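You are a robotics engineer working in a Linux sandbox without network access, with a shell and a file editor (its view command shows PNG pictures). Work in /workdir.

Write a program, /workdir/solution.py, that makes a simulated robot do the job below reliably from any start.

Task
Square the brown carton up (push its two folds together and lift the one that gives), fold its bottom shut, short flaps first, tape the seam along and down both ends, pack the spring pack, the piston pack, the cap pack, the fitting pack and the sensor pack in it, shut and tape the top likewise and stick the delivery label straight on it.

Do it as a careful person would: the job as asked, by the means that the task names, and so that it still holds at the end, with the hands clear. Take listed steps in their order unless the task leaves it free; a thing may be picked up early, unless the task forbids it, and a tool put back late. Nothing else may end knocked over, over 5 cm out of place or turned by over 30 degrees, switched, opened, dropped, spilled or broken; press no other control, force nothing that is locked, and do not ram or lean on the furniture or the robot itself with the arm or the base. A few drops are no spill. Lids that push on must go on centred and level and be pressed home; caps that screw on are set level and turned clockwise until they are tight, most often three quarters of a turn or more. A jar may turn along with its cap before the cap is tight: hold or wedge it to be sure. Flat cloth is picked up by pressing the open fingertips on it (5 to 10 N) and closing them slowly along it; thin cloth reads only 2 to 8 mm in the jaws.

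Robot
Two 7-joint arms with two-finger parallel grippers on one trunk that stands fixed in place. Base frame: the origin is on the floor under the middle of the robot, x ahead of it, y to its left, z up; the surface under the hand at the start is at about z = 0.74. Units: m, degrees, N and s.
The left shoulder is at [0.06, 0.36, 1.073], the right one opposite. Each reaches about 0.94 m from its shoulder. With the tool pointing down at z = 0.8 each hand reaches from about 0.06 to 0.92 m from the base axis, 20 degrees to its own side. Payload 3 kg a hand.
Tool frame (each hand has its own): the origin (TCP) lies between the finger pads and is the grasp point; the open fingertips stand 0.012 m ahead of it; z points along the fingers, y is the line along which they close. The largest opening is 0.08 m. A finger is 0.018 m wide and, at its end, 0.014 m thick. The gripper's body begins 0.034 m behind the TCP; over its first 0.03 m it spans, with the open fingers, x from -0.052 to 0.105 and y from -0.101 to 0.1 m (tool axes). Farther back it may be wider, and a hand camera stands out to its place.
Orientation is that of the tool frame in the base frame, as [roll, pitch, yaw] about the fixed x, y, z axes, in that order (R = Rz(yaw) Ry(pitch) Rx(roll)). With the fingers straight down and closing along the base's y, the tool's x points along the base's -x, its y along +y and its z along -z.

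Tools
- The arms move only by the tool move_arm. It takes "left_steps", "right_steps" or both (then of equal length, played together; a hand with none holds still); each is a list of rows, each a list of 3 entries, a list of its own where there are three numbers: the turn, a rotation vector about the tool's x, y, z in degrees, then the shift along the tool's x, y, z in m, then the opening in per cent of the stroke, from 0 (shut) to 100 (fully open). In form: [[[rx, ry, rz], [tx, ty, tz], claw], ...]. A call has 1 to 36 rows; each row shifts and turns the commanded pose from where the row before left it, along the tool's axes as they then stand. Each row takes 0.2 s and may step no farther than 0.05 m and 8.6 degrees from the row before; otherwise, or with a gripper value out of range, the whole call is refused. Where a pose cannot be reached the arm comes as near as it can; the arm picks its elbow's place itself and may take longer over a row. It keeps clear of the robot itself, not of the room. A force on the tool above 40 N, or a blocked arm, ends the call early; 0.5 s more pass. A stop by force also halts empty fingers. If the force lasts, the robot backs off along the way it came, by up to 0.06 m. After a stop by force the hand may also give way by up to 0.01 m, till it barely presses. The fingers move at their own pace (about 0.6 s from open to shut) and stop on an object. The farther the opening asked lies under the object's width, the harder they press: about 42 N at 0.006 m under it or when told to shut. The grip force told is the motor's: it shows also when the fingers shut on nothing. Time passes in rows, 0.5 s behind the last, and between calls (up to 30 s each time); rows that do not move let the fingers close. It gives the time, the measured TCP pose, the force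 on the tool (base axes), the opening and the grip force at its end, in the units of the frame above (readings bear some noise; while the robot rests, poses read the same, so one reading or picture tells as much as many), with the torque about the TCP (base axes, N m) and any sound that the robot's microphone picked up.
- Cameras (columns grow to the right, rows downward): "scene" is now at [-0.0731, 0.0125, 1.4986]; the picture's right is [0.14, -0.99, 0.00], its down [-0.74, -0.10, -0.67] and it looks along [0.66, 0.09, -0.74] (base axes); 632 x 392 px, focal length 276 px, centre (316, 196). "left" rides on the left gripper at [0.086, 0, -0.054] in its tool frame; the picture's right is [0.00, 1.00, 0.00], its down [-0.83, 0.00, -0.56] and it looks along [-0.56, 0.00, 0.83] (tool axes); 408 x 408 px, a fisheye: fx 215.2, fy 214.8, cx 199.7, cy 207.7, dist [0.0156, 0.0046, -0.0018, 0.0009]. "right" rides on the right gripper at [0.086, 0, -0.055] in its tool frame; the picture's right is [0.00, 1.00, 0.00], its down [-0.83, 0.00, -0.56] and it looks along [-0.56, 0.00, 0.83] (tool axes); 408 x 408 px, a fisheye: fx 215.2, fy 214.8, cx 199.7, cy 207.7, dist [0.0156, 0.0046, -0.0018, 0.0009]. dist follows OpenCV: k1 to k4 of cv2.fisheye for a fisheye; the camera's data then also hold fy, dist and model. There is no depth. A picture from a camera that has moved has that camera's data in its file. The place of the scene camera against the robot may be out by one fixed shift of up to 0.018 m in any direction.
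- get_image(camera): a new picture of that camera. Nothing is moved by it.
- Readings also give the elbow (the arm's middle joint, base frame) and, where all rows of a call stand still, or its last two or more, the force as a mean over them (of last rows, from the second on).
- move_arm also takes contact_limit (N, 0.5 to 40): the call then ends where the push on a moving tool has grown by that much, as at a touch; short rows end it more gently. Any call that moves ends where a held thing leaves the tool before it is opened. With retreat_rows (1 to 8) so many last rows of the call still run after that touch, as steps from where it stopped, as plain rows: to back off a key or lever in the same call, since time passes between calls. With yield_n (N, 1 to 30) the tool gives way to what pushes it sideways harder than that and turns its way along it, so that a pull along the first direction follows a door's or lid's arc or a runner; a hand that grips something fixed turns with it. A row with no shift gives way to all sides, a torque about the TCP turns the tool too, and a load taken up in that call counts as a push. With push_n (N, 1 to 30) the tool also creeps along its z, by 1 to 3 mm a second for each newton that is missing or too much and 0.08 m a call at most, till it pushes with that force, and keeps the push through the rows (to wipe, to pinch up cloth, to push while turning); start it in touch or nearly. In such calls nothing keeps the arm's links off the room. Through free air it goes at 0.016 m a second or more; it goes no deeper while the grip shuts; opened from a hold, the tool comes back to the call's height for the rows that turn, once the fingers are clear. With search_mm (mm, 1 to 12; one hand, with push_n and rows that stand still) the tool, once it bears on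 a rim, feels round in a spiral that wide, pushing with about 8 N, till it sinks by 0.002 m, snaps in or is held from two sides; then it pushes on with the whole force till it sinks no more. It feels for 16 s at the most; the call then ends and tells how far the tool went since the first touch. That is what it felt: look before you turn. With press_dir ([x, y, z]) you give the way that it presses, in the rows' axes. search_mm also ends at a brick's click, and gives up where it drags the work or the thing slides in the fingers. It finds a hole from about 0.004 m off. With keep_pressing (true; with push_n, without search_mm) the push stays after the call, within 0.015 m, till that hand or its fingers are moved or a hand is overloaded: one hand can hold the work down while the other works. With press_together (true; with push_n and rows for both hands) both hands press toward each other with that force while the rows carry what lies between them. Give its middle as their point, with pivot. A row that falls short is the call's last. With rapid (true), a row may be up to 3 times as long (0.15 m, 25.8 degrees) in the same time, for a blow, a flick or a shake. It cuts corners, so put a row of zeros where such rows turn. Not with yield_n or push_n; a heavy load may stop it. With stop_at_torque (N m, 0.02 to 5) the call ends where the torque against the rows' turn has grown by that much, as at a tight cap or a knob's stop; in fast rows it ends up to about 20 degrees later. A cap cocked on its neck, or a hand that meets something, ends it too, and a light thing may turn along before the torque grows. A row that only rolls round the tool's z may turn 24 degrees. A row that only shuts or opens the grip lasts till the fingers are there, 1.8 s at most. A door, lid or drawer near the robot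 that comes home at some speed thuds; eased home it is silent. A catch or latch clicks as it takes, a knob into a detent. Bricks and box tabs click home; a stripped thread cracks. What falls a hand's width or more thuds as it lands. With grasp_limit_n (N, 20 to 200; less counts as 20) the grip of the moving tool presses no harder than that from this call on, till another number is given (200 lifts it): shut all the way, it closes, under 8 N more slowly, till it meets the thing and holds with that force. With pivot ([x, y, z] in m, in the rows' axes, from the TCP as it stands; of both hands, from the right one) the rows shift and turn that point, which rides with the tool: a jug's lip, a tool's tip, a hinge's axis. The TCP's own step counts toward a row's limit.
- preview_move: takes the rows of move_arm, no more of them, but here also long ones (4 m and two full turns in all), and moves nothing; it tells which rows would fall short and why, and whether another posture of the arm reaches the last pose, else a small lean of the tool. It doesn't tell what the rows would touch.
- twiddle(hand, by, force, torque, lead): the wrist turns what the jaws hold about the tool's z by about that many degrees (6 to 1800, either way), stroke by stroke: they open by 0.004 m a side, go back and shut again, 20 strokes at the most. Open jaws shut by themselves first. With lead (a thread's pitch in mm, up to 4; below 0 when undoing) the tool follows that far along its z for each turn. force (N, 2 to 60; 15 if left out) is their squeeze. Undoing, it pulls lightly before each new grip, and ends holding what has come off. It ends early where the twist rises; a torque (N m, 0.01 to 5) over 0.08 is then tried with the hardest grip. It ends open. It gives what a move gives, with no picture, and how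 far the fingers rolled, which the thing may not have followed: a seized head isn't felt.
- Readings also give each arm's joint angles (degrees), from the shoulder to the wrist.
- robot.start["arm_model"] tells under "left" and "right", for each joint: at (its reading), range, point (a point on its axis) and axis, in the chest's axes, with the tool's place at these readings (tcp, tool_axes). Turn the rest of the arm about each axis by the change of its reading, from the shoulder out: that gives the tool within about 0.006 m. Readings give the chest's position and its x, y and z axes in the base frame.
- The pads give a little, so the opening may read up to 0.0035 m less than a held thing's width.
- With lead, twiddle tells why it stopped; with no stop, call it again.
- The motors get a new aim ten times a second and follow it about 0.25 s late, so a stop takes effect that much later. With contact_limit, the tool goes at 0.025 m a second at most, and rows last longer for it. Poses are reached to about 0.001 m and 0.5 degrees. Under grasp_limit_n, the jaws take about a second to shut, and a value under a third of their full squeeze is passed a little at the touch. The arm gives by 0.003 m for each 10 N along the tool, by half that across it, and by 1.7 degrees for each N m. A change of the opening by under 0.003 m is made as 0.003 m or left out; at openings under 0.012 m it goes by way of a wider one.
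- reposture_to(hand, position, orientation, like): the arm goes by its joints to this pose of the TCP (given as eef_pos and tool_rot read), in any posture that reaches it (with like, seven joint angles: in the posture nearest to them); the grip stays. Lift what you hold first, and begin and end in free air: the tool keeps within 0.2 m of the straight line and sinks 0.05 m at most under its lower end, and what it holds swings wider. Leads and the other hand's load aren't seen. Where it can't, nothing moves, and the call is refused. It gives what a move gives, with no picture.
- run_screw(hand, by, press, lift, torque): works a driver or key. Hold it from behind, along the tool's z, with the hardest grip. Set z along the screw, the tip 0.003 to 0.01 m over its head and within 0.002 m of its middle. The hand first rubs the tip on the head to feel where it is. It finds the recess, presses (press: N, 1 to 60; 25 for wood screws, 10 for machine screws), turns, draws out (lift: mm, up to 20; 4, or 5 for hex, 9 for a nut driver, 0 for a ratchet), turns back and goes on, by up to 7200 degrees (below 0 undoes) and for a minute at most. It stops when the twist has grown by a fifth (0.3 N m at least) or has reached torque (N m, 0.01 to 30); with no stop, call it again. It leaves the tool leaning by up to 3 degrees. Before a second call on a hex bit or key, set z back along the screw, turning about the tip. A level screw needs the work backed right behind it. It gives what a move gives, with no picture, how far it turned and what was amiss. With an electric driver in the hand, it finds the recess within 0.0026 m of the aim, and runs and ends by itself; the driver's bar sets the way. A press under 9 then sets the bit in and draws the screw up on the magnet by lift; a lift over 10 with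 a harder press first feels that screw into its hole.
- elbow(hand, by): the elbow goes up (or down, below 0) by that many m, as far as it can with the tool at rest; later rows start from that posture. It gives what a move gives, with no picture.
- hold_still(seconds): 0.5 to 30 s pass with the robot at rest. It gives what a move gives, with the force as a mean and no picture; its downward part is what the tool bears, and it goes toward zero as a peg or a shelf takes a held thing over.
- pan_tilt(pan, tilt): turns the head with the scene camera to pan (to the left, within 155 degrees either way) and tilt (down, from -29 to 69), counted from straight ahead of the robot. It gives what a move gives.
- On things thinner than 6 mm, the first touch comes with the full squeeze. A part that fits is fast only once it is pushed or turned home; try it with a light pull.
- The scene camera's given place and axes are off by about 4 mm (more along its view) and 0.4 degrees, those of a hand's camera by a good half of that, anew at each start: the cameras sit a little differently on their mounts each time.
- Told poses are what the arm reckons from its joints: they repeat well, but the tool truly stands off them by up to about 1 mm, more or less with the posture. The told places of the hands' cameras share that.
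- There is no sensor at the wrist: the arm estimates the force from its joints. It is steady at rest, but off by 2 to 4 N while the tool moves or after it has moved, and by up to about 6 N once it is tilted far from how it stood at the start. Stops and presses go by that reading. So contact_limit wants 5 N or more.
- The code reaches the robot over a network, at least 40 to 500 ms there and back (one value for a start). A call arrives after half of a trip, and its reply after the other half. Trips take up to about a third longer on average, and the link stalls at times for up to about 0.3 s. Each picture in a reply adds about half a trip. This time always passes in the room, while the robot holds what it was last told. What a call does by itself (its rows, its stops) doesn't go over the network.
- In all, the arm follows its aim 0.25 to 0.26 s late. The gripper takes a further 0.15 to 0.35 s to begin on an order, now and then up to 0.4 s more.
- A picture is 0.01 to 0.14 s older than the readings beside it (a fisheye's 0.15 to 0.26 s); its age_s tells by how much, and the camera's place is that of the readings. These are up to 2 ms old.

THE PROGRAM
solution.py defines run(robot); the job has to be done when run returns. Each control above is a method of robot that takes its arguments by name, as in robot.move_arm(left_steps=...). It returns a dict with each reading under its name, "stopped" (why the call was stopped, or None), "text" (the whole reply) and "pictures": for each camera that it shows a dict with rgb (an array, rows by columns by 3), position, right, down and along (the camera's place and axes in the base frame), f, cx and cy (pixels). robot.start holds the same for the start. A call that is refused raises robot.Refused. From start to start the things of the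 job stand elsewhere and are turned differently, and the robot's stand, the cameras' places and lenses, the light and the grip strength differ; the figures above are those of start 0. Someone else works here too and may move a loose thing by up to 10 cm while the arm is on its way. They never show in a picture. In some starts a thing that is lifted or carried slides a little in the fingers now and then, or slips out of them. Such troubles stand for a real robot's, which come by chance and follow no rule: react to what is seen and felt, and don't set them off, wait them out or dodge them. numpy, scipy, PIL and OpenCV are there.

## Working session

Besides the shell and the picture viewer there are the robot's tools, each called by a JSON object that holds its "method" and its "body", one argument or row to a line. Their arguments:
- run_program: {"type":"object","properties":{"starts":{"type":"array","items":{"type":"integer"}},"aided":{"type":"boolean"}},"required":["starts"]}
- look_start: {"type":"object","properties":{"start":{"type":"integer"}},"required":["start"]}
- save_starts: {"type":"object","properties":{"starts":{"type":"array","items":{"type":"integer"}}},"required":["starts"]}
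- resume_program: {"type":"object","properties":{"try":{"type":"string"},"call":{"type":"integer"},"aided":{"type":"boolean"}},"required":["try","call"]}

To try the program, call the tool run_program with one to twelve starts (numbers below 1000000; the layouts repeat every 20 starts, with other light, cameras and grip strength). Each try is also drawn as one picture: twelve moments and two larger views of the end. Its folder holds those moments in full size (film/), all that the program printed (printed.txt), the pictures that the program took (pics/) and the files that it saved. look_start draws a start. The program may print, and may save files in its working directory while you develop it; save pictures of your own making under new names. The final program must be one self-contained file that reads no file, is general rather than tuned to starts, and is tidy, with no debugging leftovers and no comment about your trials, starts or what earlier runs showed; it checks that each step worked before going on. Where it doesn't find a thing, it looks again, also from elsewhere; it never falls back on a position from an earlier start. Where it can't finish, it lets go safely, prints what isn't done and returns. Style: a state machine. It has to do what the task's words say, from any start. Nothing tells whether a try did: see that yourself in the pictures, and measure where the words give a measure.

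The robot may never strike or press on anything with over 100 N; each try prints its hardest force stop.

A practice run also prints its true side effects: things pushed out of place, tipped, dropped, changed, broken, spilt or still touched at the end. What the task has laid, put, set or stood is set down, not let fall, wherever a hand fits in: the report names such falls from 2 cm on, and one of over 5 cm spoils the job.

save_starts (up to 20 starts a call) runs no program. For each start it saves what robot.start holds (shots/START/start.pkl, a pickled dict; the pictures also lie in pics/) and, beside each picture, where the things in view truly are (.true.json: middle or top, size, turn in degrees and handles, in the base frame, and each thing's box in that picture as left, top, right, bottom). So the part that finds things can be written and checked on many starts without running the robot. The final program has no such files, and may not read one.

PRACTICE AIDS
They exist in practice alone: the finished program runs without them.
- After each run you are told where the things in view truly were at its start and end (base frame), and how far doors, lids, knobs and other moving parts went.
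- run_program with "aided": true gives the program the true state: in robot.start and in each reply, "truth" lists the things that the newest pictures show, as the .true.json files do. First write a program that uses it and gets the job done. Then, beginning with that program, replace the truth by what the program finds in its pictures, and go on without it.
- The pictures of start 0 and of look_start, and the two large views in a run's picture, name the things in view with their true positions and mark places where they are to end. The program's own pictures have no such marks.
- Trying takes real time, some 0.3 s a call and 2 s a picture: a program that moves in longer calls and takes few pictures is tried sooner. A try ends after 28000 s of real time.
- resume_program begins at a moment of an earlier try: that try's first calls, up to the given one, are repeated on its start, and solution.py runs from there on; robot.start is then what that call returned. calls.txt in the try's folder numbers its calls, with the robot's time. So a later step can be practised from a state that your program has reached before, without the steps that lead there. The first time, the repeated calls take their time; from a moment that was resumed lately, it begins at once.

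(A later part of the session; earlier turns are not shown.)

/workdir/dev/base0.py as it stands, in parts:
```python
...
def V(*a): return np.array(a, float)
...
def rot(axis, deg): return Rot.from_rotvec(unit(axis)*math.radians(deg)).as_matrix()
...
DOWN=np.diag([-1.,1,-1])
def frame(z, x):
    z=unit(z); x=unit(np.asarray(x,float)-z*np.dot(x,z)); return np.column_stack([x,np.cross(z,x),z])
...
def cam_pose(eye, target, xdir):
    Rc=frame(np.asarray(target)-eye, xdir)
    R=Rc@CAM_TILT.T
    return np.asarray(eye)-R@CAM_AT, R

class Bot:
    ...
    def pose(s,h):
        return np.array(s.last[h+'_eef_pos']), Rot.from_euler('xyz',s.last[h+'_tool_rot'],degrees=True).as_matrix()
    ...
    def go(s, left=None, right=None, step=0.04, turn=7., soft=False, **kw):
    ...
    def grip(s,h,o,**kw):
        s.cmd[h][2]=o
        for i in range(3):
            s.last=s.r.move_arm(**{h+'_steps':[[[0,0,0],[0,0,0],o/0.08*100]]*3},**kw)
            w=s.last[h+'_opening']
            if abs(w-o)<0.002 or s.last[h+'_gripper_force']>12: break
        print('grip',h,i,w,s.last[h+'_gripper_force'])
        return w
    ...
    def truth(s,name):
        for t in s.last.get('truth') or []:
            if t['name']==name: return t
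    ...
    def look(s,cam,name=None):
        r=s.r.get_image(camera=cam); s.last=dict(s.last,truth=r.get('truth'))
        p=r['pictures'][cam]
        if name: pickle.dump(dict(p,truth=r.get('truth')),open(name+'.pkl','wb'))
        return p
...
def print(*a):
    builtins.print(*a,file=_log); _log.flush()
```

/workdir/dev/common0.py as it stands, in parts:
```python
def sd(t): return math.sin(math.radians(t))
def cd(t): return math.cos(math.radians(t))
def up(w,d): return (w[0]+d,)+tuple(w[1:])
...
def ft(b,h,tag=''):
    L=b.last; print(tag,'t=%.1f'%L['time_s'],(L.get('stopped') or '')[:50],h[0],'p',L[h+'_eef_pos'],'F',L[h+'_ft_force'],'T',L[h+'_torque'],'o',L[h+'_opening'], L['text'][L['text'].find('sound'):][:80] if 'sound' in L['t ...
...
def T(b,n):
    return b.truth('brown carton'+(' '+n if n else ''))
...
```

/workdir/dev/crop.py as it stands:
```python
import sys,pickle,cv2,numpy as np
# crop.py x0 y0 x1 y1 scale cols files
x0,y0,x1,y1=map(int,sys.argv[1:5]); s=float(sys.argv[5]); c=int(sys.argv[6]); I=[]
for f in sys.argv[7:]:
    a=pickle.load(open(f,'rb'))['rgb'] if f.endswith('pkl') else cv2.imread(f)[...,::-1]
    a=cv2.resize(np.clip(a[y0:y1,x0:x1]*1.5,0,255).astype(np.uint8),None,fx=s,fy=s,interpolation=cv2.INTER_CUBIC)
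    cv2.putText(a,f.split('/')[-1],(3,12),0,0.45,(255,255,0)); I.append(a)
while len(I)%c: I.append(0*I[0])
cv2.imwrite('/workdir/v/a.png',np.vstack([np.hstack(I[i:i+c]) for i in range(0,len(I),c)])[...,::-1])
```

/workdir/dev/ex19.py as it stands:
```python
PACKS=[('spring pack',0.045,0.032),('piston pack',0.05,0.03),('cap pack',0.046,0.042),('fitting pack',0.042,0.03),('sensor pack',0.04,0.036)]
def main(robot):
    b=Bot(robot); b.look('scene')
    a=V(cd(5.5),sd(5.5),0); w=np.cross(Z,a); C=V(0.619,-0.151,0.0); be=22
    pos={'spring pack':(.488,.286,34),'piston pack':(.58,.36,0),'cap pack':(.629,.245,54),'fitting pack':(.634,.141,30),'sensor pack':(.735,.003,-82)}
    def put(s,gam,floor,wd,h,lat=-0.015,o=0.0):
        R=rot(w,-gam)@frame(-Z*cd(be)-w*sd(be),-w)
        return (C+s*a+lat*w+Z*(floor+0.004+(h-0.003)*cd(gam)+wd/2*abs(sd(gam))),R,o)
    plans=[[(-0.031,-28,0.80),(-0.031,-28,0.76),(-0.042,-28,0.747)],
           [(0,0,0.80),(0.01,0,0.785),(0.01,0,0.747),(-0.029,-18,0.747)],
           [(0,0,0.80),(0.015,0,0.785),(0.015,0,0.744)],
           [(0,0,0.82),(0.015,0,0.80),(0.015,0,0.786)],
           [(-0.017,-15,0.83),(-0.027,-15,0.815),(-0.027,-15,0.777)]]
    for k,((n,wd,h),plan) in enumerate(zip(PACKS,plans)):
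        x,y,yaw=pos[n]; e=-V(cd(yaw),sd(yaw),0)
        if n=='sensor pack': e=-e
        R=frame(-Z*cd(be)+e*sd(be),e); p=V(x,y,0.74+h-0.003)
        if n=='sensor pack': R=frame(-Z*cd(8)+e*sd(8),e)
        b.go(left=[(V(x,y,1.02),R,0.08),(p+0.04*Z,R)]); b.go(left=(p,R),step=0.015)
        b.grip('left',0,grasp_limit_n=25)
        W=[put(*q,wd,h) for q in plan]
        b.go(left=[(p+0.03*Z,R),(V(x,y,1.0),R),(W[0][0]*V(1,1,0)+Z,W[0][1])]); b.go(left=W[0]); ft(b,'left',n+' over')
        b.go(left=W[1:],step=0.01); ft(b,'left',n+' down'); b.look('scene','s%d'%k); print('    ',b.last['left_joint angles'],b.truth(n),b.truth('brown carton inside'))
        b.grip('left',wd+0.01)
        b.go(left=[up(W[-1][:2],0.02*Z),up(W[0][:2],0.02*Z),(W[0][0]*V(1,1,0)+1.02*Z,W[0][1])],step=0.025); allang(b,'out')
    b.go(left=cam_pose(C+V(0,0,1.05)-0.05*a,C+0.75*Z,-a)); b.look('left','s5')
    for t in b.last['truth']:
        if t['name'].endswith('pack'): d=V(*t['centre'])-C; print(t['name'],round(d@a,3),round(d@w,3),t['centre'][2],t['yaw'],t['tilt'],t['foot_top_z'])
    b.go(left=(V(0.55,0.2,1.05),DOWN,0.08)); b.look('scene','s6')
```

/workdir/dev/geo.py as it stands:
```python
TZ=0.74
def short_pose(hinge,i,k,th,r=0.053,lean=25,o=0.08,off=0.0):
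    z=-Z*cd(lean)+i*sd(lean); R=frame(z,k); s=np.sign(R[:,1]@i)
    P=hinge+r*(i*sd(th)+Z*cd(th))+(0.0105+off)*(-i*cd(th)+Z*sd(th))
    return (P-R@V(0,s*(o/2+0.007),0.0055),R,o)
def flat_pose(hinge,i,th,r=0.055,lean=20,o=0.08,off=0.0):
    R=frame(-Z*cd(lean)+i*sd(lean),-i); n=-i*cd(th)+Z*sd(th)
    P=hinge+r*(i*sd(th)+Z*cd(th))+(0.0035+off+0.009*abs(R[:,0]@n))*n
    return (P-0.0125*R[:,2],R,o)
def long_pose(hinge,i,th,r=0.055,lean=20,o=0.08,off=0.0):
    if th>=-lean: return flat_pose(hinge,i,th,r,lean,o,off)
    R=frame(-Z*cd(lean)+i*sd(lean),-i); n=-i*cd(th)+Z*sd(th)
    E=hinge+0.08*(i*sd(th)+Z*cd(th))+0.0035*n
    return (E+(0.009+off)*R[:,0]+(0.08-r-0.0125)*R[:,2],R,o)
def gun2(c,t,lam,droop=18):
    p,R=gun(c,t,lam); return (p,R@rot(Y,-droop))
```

View /workdir/v/a.png

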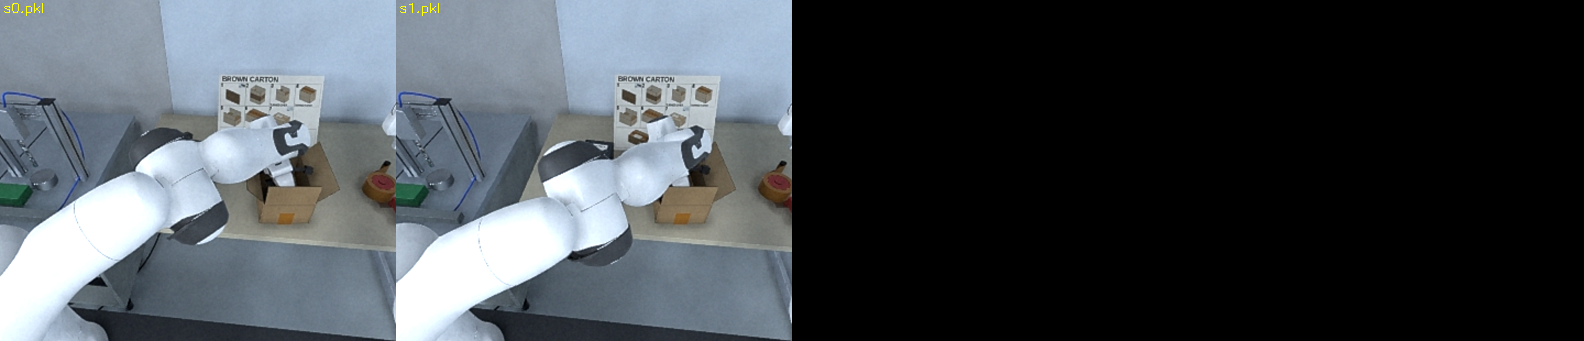

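```bash
cd /workdir
python3 - <<'E'
s=open('dev/ex19.py').read()
s=s.replace("    for k,((n,wd,h),plan) in enumerate(zip(PACKS,plans)):\n","    b.go(left=up(b.pose('left'),0.15*Z))\n    for k,((n,wd,h),plan) in enumerate(zip(PACKS,plans)):\n        if k<2: continue\n")
s=s.replace("        if n=='sensor pack': R=frame(-Z*cd(8)+e*sd(8),e)\n","        ex=0\n        if n=='sensor pack': R=frame(-Z*cd(8)+e*sd(8),e); ex=0.025*sd(14)\n        if n=='cap pack': R=frame(-Z,e); p[2]=0.785; ex=0.045*sd(22)+0.003\n")
s=s.replace("W=[put(*q,wd,h) for q in plan]","W=[put(q[0],q[1],q[2]+ex,wd,h) for q in plan]")
open('dev/ex19.py','w').write(s)
E
cat dev/base0.py dev/common0.py dev/geo.py dev/ex19.py > solution.py
```

```text
(no output)
```

{"method": "resume_program", "body": {
  "try": "045_start13",
  "call": 255,
  "aided": true
}}

```text
start 13: the program ran to its end; ended at 440 s after 4 calls; force stops 2, the hardest at 40 N; side effects: sp label is still touched; sp pistons was dropped, not set down; piston pack was let fall 10 cm into its place; picture: runs/046_start13/film.png
truly, at the start (base frame, m): brown carton middle [0.536, -0.172, 0.742], turned -85.0 degrees; spring pack middle [0.488, 0.286, 0.756], turned 34.0 degrees; brown carton inside top [0.492, -0.176, 0.823], turned -85.0 degrees; piston pack middle [0.543, 0.091, 0.755], turned 63.0 degrees; cap pack middle [0.629, 0.245, 0.761], turned 54.0 degrees; fitting pack middle [0.634, 0.141, 0.755], turned 30.0 degrees; sensor pack middle [0.735, 0.003, 0.758], turned -82.0 degrees; delivery label middle [0.75, 0.157, 0.815], turned -95.0 degrees; brown carton left wall middle [0.532, -0.132, 0.748], turned to 2.0 degrees (shut 90.0, open 0.0); brown carton left bottom flap middle [0.445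, -0.141, 0.748], turned to 0.0 degrees (shut 90.0, open 0.0); brown carton front bottom flap middle [0.445, -0.181, 0.742], turned to 0.0 degrees (shut 90.0, open 0.0); brown carton left top flap middle [0.62, -0.124, 0.748], turned to 0.0 degrees (shut 90.0, open 0.0); brown carton back wall middle [0.552, -0.331, 0.751], turned to 178.0 degrees (shut 90.0, open 0.0); brown carton back bottom flap middle [0.461, -0.34, 0.751], turned to 0.0 degrees (shut 90.0, open 0.0); brown carton front top flap middle [0.627, -0.163, 0.742], turned to 0.0 degrees (shut 90.0, open 0.0); label feeder middle [0.775, 0.155, 0.777], turned -95.0 degrees
truly, at the end (base frame, m): brown carton middle [0.627, -0.232, 0.792], turned -174.0 degrees; spring pack middle [0.567, -0.171, 0.763], turned 95.0 degrees; brown carton inside top [0.619, -0.151, 0.748], turned -174.0 degrees; piston pack middle [0.604, 0.328, 0.755], turned -41.0 degrees; cap pack middle [0.629, 0.245, 0.761], turned 54.0 degrees; fitting pack middle [0.634, 0.141, 0.755], turned 30.0 degrees; sensor pack middle [0.735, 0.003, 0.758], turned -82.0 degrees; delivery label middle [0.75, 0.157, 0.815], turned -95.0 degrees; label feeder middle [0.775, 0.155, 0.777], turned -95.0 degrees; brown carton front top flap middle [0.629, -0.259, 0.874], turned to -41.2 degrees (shut 90.0, open 0.0); brown carton back top flap middle [0.608, -0.042, 0.873], turned to -42.3 degrees (shut 90.0, open 0.0); red tape gun middle [0.643, -0.528, 0.769], turned 5.0 degrees; brown carton back wall middle [0.611, -0.069, 0.792], turned to 90.1 degrees (shut 90.0, open 0.0); brown carton right top flap middle [0.498, -0.162, 0.88], turned to -0.0 degrees (shut 90.0, open 0.0); brown carton back bottom flap middle [0.615, -0.11, 0.742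], turned to 90.0 degrees (shut 90.0, open 0.0); brown carton right wall middle [0.498, -0.162, 0.792], turned to 89.9 degrees (shut 90.0, open 0.0)
truly, parts that move: brown carton left wall turns from 90 (shut) to 0 (open) degrees: 2 at the start, 2 to 89.9 on the way, 89.9 at the end; brown carton left bottom flap turns from 90 (shut) to 0 (open) degrees: 0 at the start, 0 to 89.7 on the way, 89.7 at the end; brown carton front bottom flap turns from 90 (shut) to 0 (open) degrees: 0 at the start, 0 to 0 on the way, 0 at the end; brown carton left top flap turns from 90 (shut) to 0 (open) degrees: 0 at the start, 0 to 0 on the way, 0 at the end; brown carton back wall turns from 90 (shut) to 0 (open) degrees: 178 at the start, 90.1 to 178 on the way, 90.1 at the end; brown carton back bottom flap turns from 90 (shut) to 0 (open) degrees: 0 at the start, 0 to 90 on the way, 90 at the end; brown carton front top flap turns from 90 (shut) to 0 (open) degrees: 0 at the start, -41.2 to 0 on the way, -41.2 at the end; brown carton back top flap turns from 90 (shut) to 0 (open) degrees: -42.4 at the start, -42.4 to -42.3 on the way, -42.3 at the end
```

```bash
cd /workdir; d=$(./last); cat $d/log.txt | sed "s/'size[^]]*\], //g; s/'box[^]]*\]//g; s/'name': //g" | cut -c1-250; rm v/a.png; python3 dev/crop.py 60 20 420 380 1.0 3 $d/s?.pkl; tail -1 $d/calls.txt
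```

```text
OFF left 0.0988 0.1 time_s: 436.0 | left_eef_pos: [0.7594, 0.3678, 1.0366] | left_tool_rot: [-162.0, -15.8, 155.8] | left_ft_force: [0.5, 2.3, 0.2] | left_torque: [-0.19, 0.05, -0.09] | left_opening: 0.08 | left_gripper_force: 0.0 | left_joint angles
STOP t=440.2 stop= stopped in row 17 (left hand): the force on the tool passed its limit at 40 N (the readings are from after the stop); the commanded pose is now the measured one
    left [0.6265, 0.2455, 0.7806] [-179.8, 0.4, -126.1] F [-0.5, 0.8, 2.1] T [-0.16, -0.02, -0.21] o 0.08 0.1 [64.4, 53.0, -53.1, 115.2, 62.0, 45.9, 27.2]
    right [0.551, -0.4489, 1.0498] [179.8, -0.3, -179.9] F [2.7, 0.3, -0.6] T [-0.21, 0.15, 0.09] o 0.0797 0.1 [-29.7, -7.1, 19.0, 129.6, 2.8, 57.5, -12.5]
STOP t=440.2 stopped in row 17 (left hand): the force on the tool passed  FL [-0.5, 0.8, 2.1] FR [2.7, 0.3, -0.6] C=[0.627, -0.232, 0.792] yaw -174 tilt 90 back_B=90 back_T=-42.3 front_T=-41.2 right_wall=89.9
Traceback (most recent call last):
  File "solution.py", line 116, in run
    try: main(robot)
         ~~~~^^^^^^^
  File "solution.py", line 171, in main
    b.go(left=[(V(x,y,1.02),R,0.08),(p+0.04*Z,R)]); b.go(left=(p,R),step=0.015)
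    ~~~~^^^^^^^^^^^^^^^^^^^^^^^^^^^^^^^^^^^^^^^^^^
  File "solution.py", line 63, in go
    s.show('STOP'); s.angles('STOP'); s.look('scene','sstop'); raise RuntimeError(s.last['stopped'])
                                                               ^^^^^^^^^^^^^^^^^^^^^^^^^^^^^^^^^^^^^
RuntimeError: stopped in row 17 (left hand): the force on the tool passed its limit at 40 N (the readings are from after the stop); the commanded pose is now the measured one

real 10.373471021652222
259 440.3 s get_imageTraceback (most recent call last):
  File "/workdir/dev/crop.py", line 5, in <module>
    a=pickle.load(open(f,'rb'))['rgb'] if f.endswith('pkl') else cv2.imread(f)[...,::-1]
                  ~~~~^^^^^^^^
FileNotFoundError: [Errno 2] No such file or directory: '/workdir/runs/046_start13/s?.pkl'
```

View /workdir/v/a.png

```text
The path /workdir/v/a.png does not exist. Please provide a valid path.
```

```bash
cd /workdir; paste <(sed -n 232,260p runs/045_start13/calls.txt) <(sed -n 232,262p runs/046_start13/calls.txt); ls runs/046_start13 runs/046_start13/film runs/046_start13/pics | head -40; cat runs/046_start13/printed.txt
```

```text
232 394.1 s move_arm	232 394.1 s move_arm
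233 394.2 s get_image	233 394.2 s get_image
234 394.4 s get_image	234 394.4 s get_image
235 397.5 s move_arm	235 397.5 s move_arm
236 398.7 s move_arm	236 398.7 s move_arm
237 400.7 s move_arm	237 400.7 s move_arm
238 405.9 s move_arm	238 405.9 s move_arm
239 407.3 s move_arm	239 407.3 s move_arm
240 409.3 s move_arm	240 409.3 s move_arm
241 409.4 s get_image	241 409.4 s get_image
242 411.1 s move_arm	242 411.1 s move_arm
243 413.9 s move_arm	243 413.9 s move_arm
244 418.7 s move_arm	244 418.7 s move_arm
245 419.9 s move_arm	245 419.9 s move_arm
246 421.8 s move_arm	246 421.8 s move_arm
247 427.3 s move_arm	247 423.6 s move_arm
248 429.7 s move_arm	248 425.2 s move_arm
249 432.3 s move_arm	249 426.3 s move_arm
250 432.4 s get_image	250 426.4 s get_image
251 434.1 s move_arm	251 428.3 s move_arm
252 436.9 s move_arm	252 431.1 s move_arm
253 440.9 s move_arm	253 433.1 s move_arm
254 442.3 s move_arm	254 434.4 s move_arm
255 442.5 s get_image	255 434.5 s get_image
	256 434.7 s get_image
	257 436.0 s move_arm
	258 440.2 s move_arm
	259 440.3 s get_image
runs/046_start13:
calls.txt
film
film.png
log.txt
pics
printed.txt
solution.py
sstop.pkl

runs/046_start13/film:
00_394s.png
01_394s.png
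02_419s.png
03_419s.png
04_434s.png
05_434s.png
06_435s.png
07_435s.png
08_440s.png
09_440s.png
10_440s.png
11_440s.png

runs/046_start13/pics:
320_scene.json
320_scene.png
321_scene.json
321_scene.png
324_scene.json
324_scene.png
```

View /workdir/runs/046_start13/film.png

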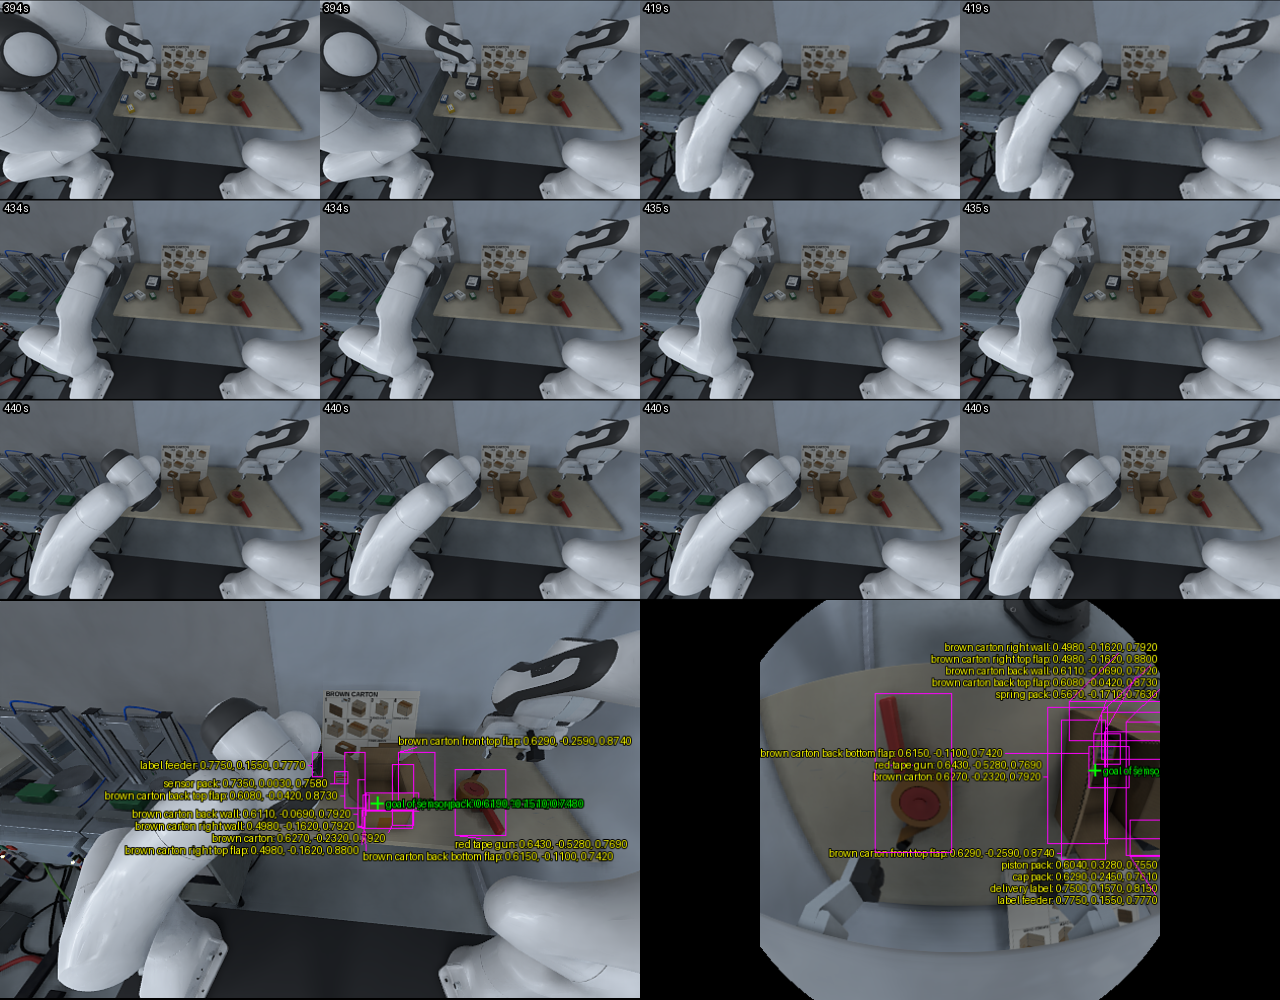

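```bash
cd /workdir
python3 - <<'E'
s=open('dev/ex19.py').read()
s=s.replace("    b.go(left=up(b.pose('left'),0.15*Z))\n","").replace("        if k<2: continue\n","")
s=s.replace("b.go(left=[(p+0.03*Z,R),(V(x,y,1.0),R),(W[0][0]*V(1,1,0)+Z,W[0][1])]); b.go(left=W[0])","b.go(left=[(p+0.03*Z,R),(V(x,y,0.98),R),(W[0][0]*V(1,1,0)+0.98*Z,W[0][1])],step=0.03); b.go(left=W[0])")
open('dev/ex19.py','w').write(s)
E
cat dev/base0.py dev/common0.py dev/geo.py dev/ex19.py > solution.py
```

```text
(no output)
```

{"method": "resume_program", "body": {
  "try": "044_start13",
  "call": 233,
  "aided": true
}}

```text
start 13: the program ran to its end; ended at 405 s after 6 calls; force stops 0; side effects: none; picture: runs/047_start13/film.png
truly, at the start (base frame, m): brown carton middle [0.536, -0.172, 0.742], turned -85.0 degrees; spring pack middle [0.488, 0.286, 0.756], turned 34.0 degrees; brown carton inside top [0.492, -0.176, 0.823], turned -85.0 degrees; piston pack middle [0.543, 0.091, 0.755], turned 63.0 degrees; cap pack middle [0.629, 0.245, 0.761], turned 54.0 degrees; fitting pack middle [0.634, 0.141, 0.755], turned 30.0 degrees; sensor pack middle [0.735, 0.003, 0.758], turned -82.0 degrees; delivery label middle [0.75, 0.157, 0.815], turned -95.0 degrees; brown carton left wall middle [0.532, -0.132, 0.748], turned to 2.0 degrees (shut 90.0, open 0.0); brown carton left bottom flap middle [0.445, -0.141, 0.748], turned to 0.0 degrees (shut 90.0, open 0.0); brown carton front bottom flap middle [0.445, -0.181, 0.742], turned to 0.0 degrees (shut 90.0, open 0.0); brown carton left top flap middle [0.62, -0.124, 0.748], turned to 0.0 degrees (shut 90.0, open 0.0); brown carton back wall middle [0.552, -0.331, 0.751], turned to 178.0 degrees (shut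 90.0, open 0.0); brown carton back bottom flap middle [0.461, -0.34, 0.751], turned to 0.0 degrees (shut 90.0, open 0.0); brown carton front top flap middle [0.627, -0.163, 0.742], turned to 0.0 degrees (shut 90.0, open 0.0); label feeder middle [0.775, 0.155, 0.777], turned -95.0 degrees
truly, at the end (base frame, m): brown carton middle [0.627, -0.232, 0.792], turned -174.0 degrees; spring pack middle [0.503, 0.124, 0.756], turned 65.0 degrees; brown carton inside top [0.619, -0.151, 0.748], turned -174.0 degrees; piston pack middle [0.58, 0.36, 0.755], turned 0.0 degrees; cap pack middle [0.629, 0.245, 0.761], turned 54.0 degrees; fitting pack middle [0.634, 0.141, 0.755], turned 30.0 degrees; sensor pack middle [0.735, 0.003, 0.758], turned -82.0 degrees; delivery label middle [0.75, 0.157, 0.815], turned -95.0 degrees; brown carton back top flap middle [0.608, -0.042, 0.873], turned to -42.4 degrees (shut 90.0, open 0.0); brown carton back wall middle [0.611, -0.069, 0.792], turned to 90.1 degrees (shut 90.0, open 0.0); brown carton right top flap middle [0.498, -0.162, 0.88], turned to -0.0 degrees (shut 90.0, open 0.0); brown carton front top flap middle [0.629, -0.259, 0.874], turned to -41.2 degrees (shut 90.0, open 0.0); brown carton right wall middle [0.498, -0.162, 0.792], turned to 89.9 degrees (shut 90.0, open 0.0); brown carton back bottom flap middle [0.615, -0.11, 0.742], turned to 90.0 degrees (shut 90.0, open 0.0); brown carton left top flap middle [0.74, -0.139, 0.88], turned to 0.0 degrees (shut 90.0, open 0.0); red tape gun middle [0.643, -0.528, 0.769], turned 5.0 degrees
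truly, parts that move: brown carton left wall turns from 90 (shut) to 0 (open) degrees: 2 at the start, 2 to 2 on the way, 2 at the end; brown carton left bottom flap turns from 90 (shut) to 0 (open) degrees: 0 at the start, 0 to 0 on the way, 0 at the end; brown carton front bottom flap turns from 90 (shut) to 0 (open) degrees: 0 at the start, 0 to 0 on the way, 0 at the end; brown carton left top flap turns from 90 (shut) to 0 (open) degrees: 0 at the start, 0 to 0 on the way, 0 at the end; brown carton back wall turns from 90 (shut) to 0 (open) degrees: 178 at the start, 90.1 to 178 on the way, 90.1 at the end; brown carton back bottom flap turns from 90 (shut) to 0 (open) degrees: 0 at the start, 0 to 90 on the way, 90 at the end; brown carton front top flap turns from 90 (shut) to 0 (open) degrees: 0 at the start, -41.2 to 0 on the way, -41.2 at the end; brown carton back top flap turns from 90 (shut) to 0 (open) degrees: -42.4 at the start, -42.4 to -42.4 on the way, -42.4 at the end
```

```bash
cd /workdir; d=$(./last); cat $d/log.txt | sed "s/'size[^]]*\], //g; s/'box[^]]*\]//g; s/'name': //g" | grep -v "^out\|^grip"| cut -c1-250; rm v/a.png; python3 dev/crop.py 60 20 420 380 1.0 4 $d/s*.pkl; tail -1 $d/calls.txt
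```

```text
STOP t=405.0 stop= stopped in row 17 (left hand): the held thing left the tool; the commanded pose is now the measured one
    left [0.5355, 0.0709, 0.9806] [165.3, -25.3, -111.5] F [0.5, 1.8, 1.5] T [0.0, 0.23, 0.05] o 0.0074 0.1 [-23.3, 22.8, 51.2, 112.9, 9.3, 65.6, 88.1]
    right [0.5511, -0.4489, 1.0499] [179.9, -0.3, -179.9] F [2.1, 1.2, -0.3] T [-0.2, 0.11, 0.03] o 0.0797 0.1 [-29.9, -7.1, 19.1, 129.6, 2.8, 57.5, -12.5]
STOP t=405.0 stopped in row 17 (left hand): the held thing left the tool; FL [0.5, 1.8, 1.5] FR [2.1, 1.2, -0.3] C=[0.627, -0.232, 0.792] yaw -174 tilt 90 back_B=90 back_T=-42.4 front_T=-41.2 right_wall=89.9
Traceback (most recent call last):
  File "solution.py", line 116, in run
    try: main(robot)
         ~~~~^^^^^^^
  File "solution.py", line 172, in main
    b.go(left=[(p+0.03*Z,R),(V(x,y,0.98),R),(W[0][0]*V(1,1,0)+0.98*Z,W[0][1])],step=0.03); b.go(left=W[0]); ft(b,'left',n+' over')
    ~~~~^^^^^^^^^^^^^^^^^^^^^^^^^^^^^^^^^^^^^^^^^^^^^^^^^^^^^^^^^^^^^^^^^^^^^^^^^^^^^^^^^
  File "solution.py", line 63, in go
    s.show('STOP'); s.angles('STOP'); s.look('scene','sstop'); raise RuntimeError(s.last['stopped'])
                                                               ^^^^^^^^^^^^^^^^^^^^^^^^^^^^^^^^^^^^^
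RuntimeError: stopped in row 17 (left hand): the held thing left the tool; the commanded pose is now the measured one

real 21.255817890167236
239 405.1 s get_imagerm: cannot remove 'v/a.png': No such file or directory
```

View /workdir/v/a.png

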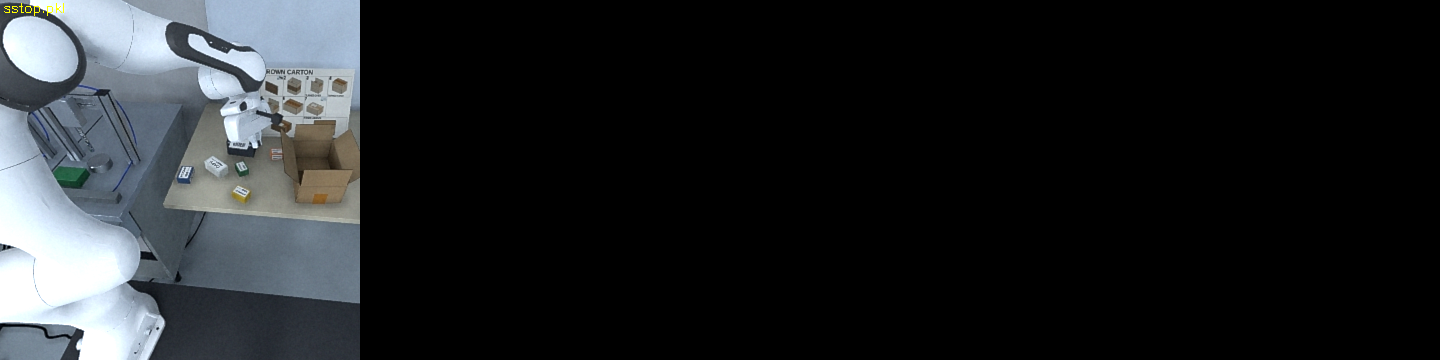

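```bash
cd /workdir; cat > dev/ex20.py <<'E'
def main(robot):
    b=Bot(robot); b.look('scene')
    n='spring pack'; h=0.032
    for trial,(be,dep) in enumerate(((22,0.003),(0,0.014),(22,0.010),(22,0.003),(0,0.003),(22,0.003))):
        b.go(left=(V(0.5,0.2,1.0),DOWN,0.08)); b.look('left'); t=b.truth(n)
        if t is None or t['tilt']: print('gone',t); return
        x,y,_=t['centre']; yaw=t['yaw']; e=V(cd(yaw),sd(yaw),0); e=e if e[0]<0 else -e
        R=frame(-Z*cd(be)+e*sd(be),e); p=V(x,y,0.74+h-dep)
        b.go(left=[(p+0.1*Z,R,0.08),(p+0.04*Z,R)]); b.go(left=(p,R),step=0.015)
        b.grip('left',0,grasp_limit_n=25); b.look('left')
        def rel(tag):
            t=b.truth(n); P,Q=b.pose('left')
            print('  ',tag,b.last['time_s'],b.last['stopped'] and b.last['stopped'][:60],np.round(Q.T@(V(*t['centre'])-P)*1000) if t else None,t and t['tilt'],b.last['left_opening'],b.last['left_ft_force'])
        print(be,dep); rel('held')
        q=V(0.5,0.2,p[2]); ok=True
        for wp in ([(p+0.12*Z,R)],[(V(0.52,0.1,0.9),R)],[(V(0.5,0.3,0.9),R)],[(V(0.52,0.1,0.9),R)],[(q+0.12*Z,R)],[(q+0.02*Z,R),(q+0.006*Z,R)]):
            s=b.go(left=wp,step=0.03,soft=True); rel('move')
            if s: break
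        b.grip('left',0.08); b.go(left=up(b.pose('left'),0.08*Z))
E
cat dev/base0.py dev/common0.py dev/geo.py dev/ex20.py > solution.py
```

```text
(no output)
```

{"method": "resume_program", "body": {
  "try": "044_start13",
  "call": 233,
  "aided": true
}}

```text
start 13: the program ran to its end; ended at 515 s after 81 calls; force stops 0; side effects: none; picture: runs/048_start13/film.png
truly, at the start (base frame, m): brown carton middle [0.536, -0.172, 0.742], turned -85.0 degrees; spring pack middle [0.488, 0.286, 0.756], turned 34.0 degrees; brown carton inside top [0.492, -0.176, 0.823], turned -85.0 degrees; piston pack middle [0.543, 0.091, 0.755], turned 63.0 degrees; cap pack middle [0.629, 0.245, 0.761], turned 54.0 degrees; fitting pack middle [0.634, 0.141, 0.755], turned 30.0 degrees; sensor pack middle [0.735, 0.003, 0.758], turned -82.0 degrees; delivery label middle [0.75, 0.157, 0.815], turned -95.0 degrees; brown carton left wall middle [0.532, -0.132, 0.748], turned to 2.0 degrees (shut 90.0, open 0.0); brown carton left bottom flap middle [0.445, -0.141, 0.748], turned to 0.0 degrees (shut 90.0, open 0.0); brown carton front bottom flap middle [0.445, -0.181, 0.742], turned to 0.0 degrees (shut 90.0, open 0.0); brown carton left top flap middle [0.62, -0.124, 0.748], turned to 0.0 degrees (shut 90.0, open 0.0); brown carton back wall middle [0.552, -0.331, 0.751], turned to 178.0 degrees (shut 90.0, open 0.0); brown carton back bottom flap middle [0.461, -0.34, 0.751], turned to 0.0 degrees (shut 90.0, open 0.0); brown carton front top flap middle [0.627, -0.163, 0.742], turned to 0.0 degrees (shut 90.0, open 0.0); label feeder middle [0.775, 0.155, 0.777], turned -95.0 degrees
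truly, at the end (base frame, m): brown carton middle [0.627, -0.232, 0.792], turned -174.0 degrees; spring pack middle [0.501, 0.2, 0.756], turned 34.0 degrees; brown carton inside top [0.619, -0.151, 0.748], turned -174.0 degrees; piston pack middle [0.58, 0.36, 0.755], turned 0.0 degrees; cap pack middle [0.629, 0.245, 0.761], turned 54.0 degrees; fitting pack middle [0.634, 0.141, 0.755], turned 30.0 degrees; sensor pack middle [0.735, 0.003, 0.758], turned -82.0 degrees; delivery label middle [0.75, 0.157, 0.815], turned -95.0 degrees; brown carton back top flap middle [0.608, -0.042, 0.873], turned to -42.4 degrees (shut 90.0, open 0.0); brown carton front top flap middle [0.629, -0.259, 0.874], turned to -41.2 degrees (shut 90.0, open 0.0); label feeder middle [0.775, 0.155, 0.777], turned -95.0 degrees; brown carton back wall middle [0.611, -0.069, 0.792], turned to 90.1 degrees (shut 90.0, open 0.0); red tape gun middle [0.643, -0.528, 0.769], turned 5.0 degrees; brown carton right top flap middle [0.498, -0.162, 0.88], turned to -0.0 degrees (shut 90.0, open 0.0); brown carton back bottom flap middle [0.615, -0.11, 0.742], turned to 90.0 degrees (shut 90.0, open 0.0); brown carton right wall middle [0.498, -0.162, 0.792], turned to 89.9 degrees (shut 90.0, open 0.0)
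truly, parts that move: brown carton left wall turns from 90 (shut) to 0 (open) degrees: 2 at the start, 2 to 2 on the way, 2 at the end; brown carton left bottom flap turns from 90 (shut) to 0 (open) degrees: 0 at the start, 0 to 0 on the way, 0 at the end; brown carton front bottom flap turns from 90 (shut) to 0 (open) degrees: 0 at the start, 0 to 0 on the way, 0 at the end; brown carton left top flap turns from 90 (shut) to 0 (open) degrees: 0 at the start, 0 to 0 on the way, 0 at the end; brown carton back wall turns from 90 (shut) to 0 (open) degrees: 178 at the start, 90.1 to 178 on the way, 90.1 at the end; brown carton back bottom flap turns from 90 (shut) to 0 (open) degrees: 0 at the start, 0 to 90 on the way, 90 at the end; brown carton front top flap turns from 90 (shut) to 0 (open) degrees: 0 at the start, -41.2 to 0 on the way, -41.2 at the end; brown carton back top flap turns from 90 (shut) to 0 (open) degrees: -42.4 at the start, -42.4 to -42.4 on the way, -42.4 at the end
```

```bash
cd /workdir; d=$(./last); cat $d/log.txt | cut -c1-200
```

```text
grip left 0 0.0442 22.2
22 0.003
   held 401.8 None [-5. -0. 12.] 0 0.0442 [0.1, 0.4, 0.5]
   move 403.4 None [-6.  0. 12.] 0 0.0442 [1.1, 1.0, 0.2]
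   move 405.6 None [-6.  0. 11.] 0 0.0442 [0.3, 1.2, -1.7]
   move 407.6 None [-6. -0. 12.] 0 0.0442 [0.0, 2.0, -1.3]
   move 409.6 None [-5.  1. 11.] 0 0.0442 [0.2, 1.5, -0.1]
   move 411.0 None [-6. -0. 12.] 0 0.0442 [0.6, 1.4, 1.0]
   move 412.6 None [-5.  1. 12.] 0 0.0442 [0.5, 0.4, -1.0]
grip left 0 0.08 0.0
grip left 0 0.0442 21.5
0 0.014
   held 424.3 None [-1.  0.  2.] 0 0.0442 [1.1, 1.7, -0.2]
   move 426.0 None [-1.  0.  3.] 0 0.0442 [0.4, 0.6, -0.9]
   move 427.5 None [-0.  0.  2.] 0 0.0442 [0.8, 1.6, -0.3]
   move 429.6 None [-1. -0.  2.] 0 0.0442 [0.1, -0.7, 0.5]
   move 431.7 None [-0.  1.  3.] 0 0.0442 [1.2, 1.1, -0.6]
   move 433.1 None [-1.  0.  2.] 0 0.0442 [0.7, 0.4, -0.7]
   move 434.9 None [-1. -0.  2.] 0 0.0442 [1.2, 1.9, -0.8]
grip left 0 0.08 0.1
grip left 0 0.0442 20.9
22 0.01
   held 445.4 None [-4.  0.  5.] 0 0.0442 [2.5, 1.2, 0.2]
   move 447.0 None [-4.  0.  5.] 0 0.0442 [0.9, 1.1, -0.2]
   move 448.8 stopped in row 4 (left hand): the held thing left the tool;  [-56.   0. 133.] 0 0.0294 [1.1, 2.1, 0.7]
grip left 0 0.08 0.0
grip left 0 0.0442 21.7
22 0.003
   held 459.1 None [-5.  0. 12.] 0 0.0442 [0.9, -0.3, 0.7]
   move 460.7 None [-5.  0. 12.] 0 0.0442 [1.4, 1.1, 0.1]
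   move 461.5 None [-5. -0. 11.] 0 0.0442 [0.9, 1.2, -0.5]
   move 463.6 None [-4.  0. 12.] 0 0.0442 [-1.1, 1.3, 1.0]
   move 465.6 None [-5. -0. 12.] 0 0.0442 [-0.7, 2.5, 1.4]
   move 467.2 None [-5. -0. 12.] 0 0.0442 [0.3, 2.5, -0.1]
   move 468.8 None [-5.  1. 11.] 0 0.0442 [0.2, 1.3, 0.4]
grip left 0 0.08 0.1
grip left 0 0.0442 20.8
0 0.003
   held 480.0 None [-1. -0. 12.] 0 0.0442 [-0.3, 1.0, 0.0]
   move 481.6 None [-1.  0. 12.] 0 0.0442 [0.3, 0.8, -1.4]
   move 483.0 None [-1.  0. 12.] 0 0.0442 [0.8, 1.1, 0.3]
   move 485.0 None [-2.  0. 12.] 0 0.0442 [0.1, 0.2, 0.1]
   move 487.8 None [-1.  0. 12.] 0 0.0442 [0.2, 1.3, -2.0]
   move 489.9 None [-2.  1. 12.] 0 0.0442 [0.2, 0.7, 0.6]
   move 491.6 None [-2.  0. 17.] 2 0.0438 [1.3, -0.3, 0.9]
grip left 0 0.0797 0.0
grip left 0 0.0442 21.3
22 0.003
   held 501.6 None [-6.  0. 10.] 0 0.0442 [1.5, 1.2, 0.7]
   move 503.2 None [-6. -1. 10.] 0 0.0442 [0.1, 1.0, -0.3]
   move 504.6 None [-6.  0. 11.] 0 0.0442 [0.7, 1.6, 0.6]
   move 506.6 None [-6. -0. 11.] 0 0.0442 [0.6, 0.7, 0.4]
   move 508.6 None [-5.  0. 10.] 0 0.0442 [1.3, 1.7, -0.4]
   move 510.1 None [-6. -0. 10.] 0 0.0442 [0.5, 1.6, 1.3]
   move 511.7 None [-6. -0. 10.] 0 0.0442 [0.5, 1.5, -1.2]
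grip left 0 0.08 0.0
real 228.84432291984558
```

```bash
cd /workdir
cat > dev/ex19.py <<'E'
PACKS=[('spring pack',0.045,0.032),('piston pack',0.05,0.03),('cap pack',0.046,0.042),('fitting pack',0.042,0.03),('sensor pack',0.04,0.036)]
def main(robot):
    b=Bot(robot)
    a=V(cd(5.5),sd(5.5),0); w=np.cross(Z,a); C=V(0.619,-0.151,0.0); be=22
    def put(s,gam,floor,wd,h,lat=-0.015,o=0.0):
        R=rot(w,-gam)@frame(-Z*cd(be)-w*sd(be),-w)
        return (C+s*a+lat*w+Z*(floor+0.004+(h-0.003)*cd(gam)+wd/2*abs(sd(gam))),R,o)
    plans=[[(-0.031,-28,0.80),(-0.031,-28,0.76),(-0.042,-28,0.747)],
           [(0,0,0.80),(0.01,0,0.785),(0.01,0,0.747),(-0.029,-18,0.747)],
           [(0,0,0.80),(0.015,0,0.785),(0.015,0,0.744)],
           [(0,0,0.82),(0.015,0,0.80),(0.015,0,0.786)],
           [(-0.017,-15,0.83),(-0.027,-15,0.815),(-0.027,-15,0.777)]]
    for k,((n,wd,h),plan) in enumerate(zip(PACKS,plans)):
      for attempt in range(3):
        b.go(left=(V(0.55,0.16,1.02),DOWN,0.08)); b.look('left'); t=b.truth(n); print(n,t['centre'],t['yaw'],t['tilt'])
        x,y,_=t['centre']; e=V(cd(t['yaw']),sd(t['yaw']),0); e=e if e@V(-1,-0.3,0)>0 else -e
        R=frame(-Z*cd(be)+e*sd(be),e); p=V(x,y,0.74+h-0.003); ex=0
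        if n=='sensor pack': R=frame(-Z*cd(8)+e*sd(8),e); ex=0.025*sd(14)
        if n=='cap pack': R=frame(-Z,e); p[2]=0.785; ex=0.045*sd(22)+0.003
        b.go(left=[(V(x,y,1.0),R,0.08),(p+0.04*Z,R)]); b.go(left=(p,R),step=0.015)
        b.grip('left',0,grasp_limit_n=25)
        W=[put(q[0],q[1],q[2]+ex,wd,h) for q in plan]
        if b.go(left=[(p+0.03*Z,R),(V(x,y,0.98),R),(W[0][0]*V(1,1,0)+0.98*Z,W[0][1]),W[0]],soft=True): print('LOST',b.last['stopped']); continue
        b.go(left=W[1:],step=0.01); ft(b,'left',n+' down'); print('    ',b.last['left_joint angles'])
        b.grip('left',wd+0.01)
        b.go(left=[up(W[-1][:2],0.02*Z),up(W[0][:2],0.02*Z),(W[0][0]*V(1,1,0)+1.02*Z,W[0][1])],step=0.025)
        break
    b.go(left=cam_pose(C+V(0,0,1.05)+0.02*w,C+0.75*Z,w*0.3-a)); b.look('left','s5')
    for t in b.last['truth']:
        if t['name'].endswith('pack'): d=V(*t['centre'])-C; print(t['name'],round(d@a,3),round(d@w,3),t['centre'][2],t['yaw'],t['tilt'],t['foot_top_z'])
    print(b.truth('brown carton inside'))
    L=V(0.75,0.157,0.815)
    b.go(left=[(V(0.55,0.16,1.02),DOWN,0.08),cam_pose(L+V(-0.17,0.0,0.12),L,-X)]); b.look('left','s6')
    b.go(left=cam_pose(L+V(-0.05,0.17,0.04),L-0.04*X,Y-Z)); b.look('left','s7'); print(b.truth('delivery label'),b.truth('label feeder'))
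    b.go(left=(V(0.55,0.2,1.05),DOWN,0.08)); b.look('scene','s8')
E
cat dev/base0.py dev/common0.py dev/geo.py dev/ex19.py > solution.py
```

```text
(no output)
```

{"method": "resume_program", "body": {
  "try": "044_start13",
  "call": 233,
  "aided": true
}}

```text
start 13: the program ran to its end; ended at 512 s after 53 calls; force stops 0; side effects: cap pack was let fall 2 cm into its place; picture: runs/049_start13/film.png
truly, at the start (base frame, m): brown carton middle [0.536, -0.172, 0.742], turned -85.0 degrees; spring pack middle [0.488, 0.286, 0.756], turned 34.0 degrees; brown carton inside top [0.492, -0.176, 0.823], turned -85.0 degrees; piston pack middle [0.543, 0.091, 0.755], turned 63.0 degrees; cap pack middle [0.629, 0.245, 0.761], turned 54.0 degrees; fitting pack middle [0.634, 0.141, 0.755], turned 30.0 degrees; sensor pack middle [0.735, 0.003, 0.758], turned -82.0 degrees; delivery label middle [0.75, 0.157, 0.815], turned -95.0 degrees; brown carton left wall middle [0.532, -0.132, 0.748], turned to 2.0 degrees (shut 90.0, open 0.0); brown carton left bottom flap middle [0.445, -0.141, 0.748], turned to 0.0 degrees (shut 90.0, open 0.0); brown carton front bottom flap middle [0.445, -0.181, 0.742], turned to 0.0 degrees (shut 90.0, open 0.0); brown carton left top flap middle [0.62, -0.124, 0.748], turned to 0.0 degrees (shut 90.0, open 0.0); brown carton back wall middle [0.552, -0.331, 0.751], turned to 178.0 degrees (shut 90.0, open 0.0); brown carton back bottom flap middle [0.461, -0.34, 0.751], turned to 0.0 degrees (shut 90.0, open 0.0); brown carton front top flap middle [0.627, -0.163, 0.742], turned to 0.0 degrees (shut 90.0, open 0.0); label feeder middle [0.775, 0.155, 0.777], turned -95.0 degrees
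truly, at the end (base frame, m): brown carton middle [0.604, -0.26, 0.792], turned 177.0 degrees; spring pack middle [0.522, -0.187, 0.763], turned 87.0 degrees; brown carton inside top [0.609, -0.178, 0.748], turned 177.0 degrees; piston pack middle [0.573, -0.191, 0.761], turned 87.0 degrees; cap pack middle [0.623, -0.21, 0.765], turned 88.0 degrees; fitting pack middle [0.646, 0.12, 0.755], turned 26.0 degrees; sensor pack middle [0.735, 0.003, 0.758], turned -82.0 degrees; delivery label middle [0.75, 0.157, 0.815], turned -95.0 degrees; brown carton front top flap middle [0.603, -0.286, 0.874], turned to -40.5 degrees (shut 90.0, open 0.0); brown carton right top flap middle [0.487, -0.171, 0.88], turned to -0.0 degrees (shut 90.0, open 0.0); red tape gun middle [0.643, -0.528, 0.769], turned 5.0 degrees; brown carton back top flap middle [0.615, -0.062, 0.866], turned to -56.6 degrees (shut 90.0, open 0.0); brown carton right wall middle [0.487, -0.171, 0.792], turned to 89.8 degrees (shut 90.0, open 0.0); brown carton left top flap middle [0.73, -0.184, 0.88], turned to -0.5 degrees (shut 90.0, open 0.0); brown carton back wall middle [0.613, -0.096, 0.793], turned to 90.2 degrees (shut 90.0, open 0.0); brown carton right bottom flap middle [0.527, -0.173, 0.745], turned to 89.7 degrees (shut 90.0, open 0.0)
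truly, parts that move: brown carton left wall turns from 90 (shut) to 0 (open) degrees: 2 at the start, 2 to 89.9 on the way, 89.8 at the end; brown carton left bottom flap turns from 90 (shut) to 0 (open) degrees: 0 at the start, 0 to 89.7 on the way, 89.7 at the end; brown carton front bottom flap turns from 90 (shut) to 0 (open) degrees: 0 at the start, 0 to 90 on the way, 90 at the end; brown carton left top flap turns from 90 (shut) to 0 (open) degrees: 0 at the start, -0.5 to 0 on the way, -0.5 at the end; brown carton back wall turns from 90 (shut) to 0 (open) degrees: 178 at the start, 90.1 to 178 on the way, 90.2 at the end; brown carton back bottom flap turns from 90 (shut) to 0 (open) degrees: 0 at the start, 0 to 90 on the way, 89.9 at the end; brown carton front top flap turns from 90 (shut) to 0 (open) degrees: 0 at the start, -41.2 to 0 on the way, -40.5 at the end; brown carton back top flap turns from 90 (shut) to 0 (open) degrees: -42.4 at the start, -104.7 to -42.3 on the way, -56.6 at the end
```

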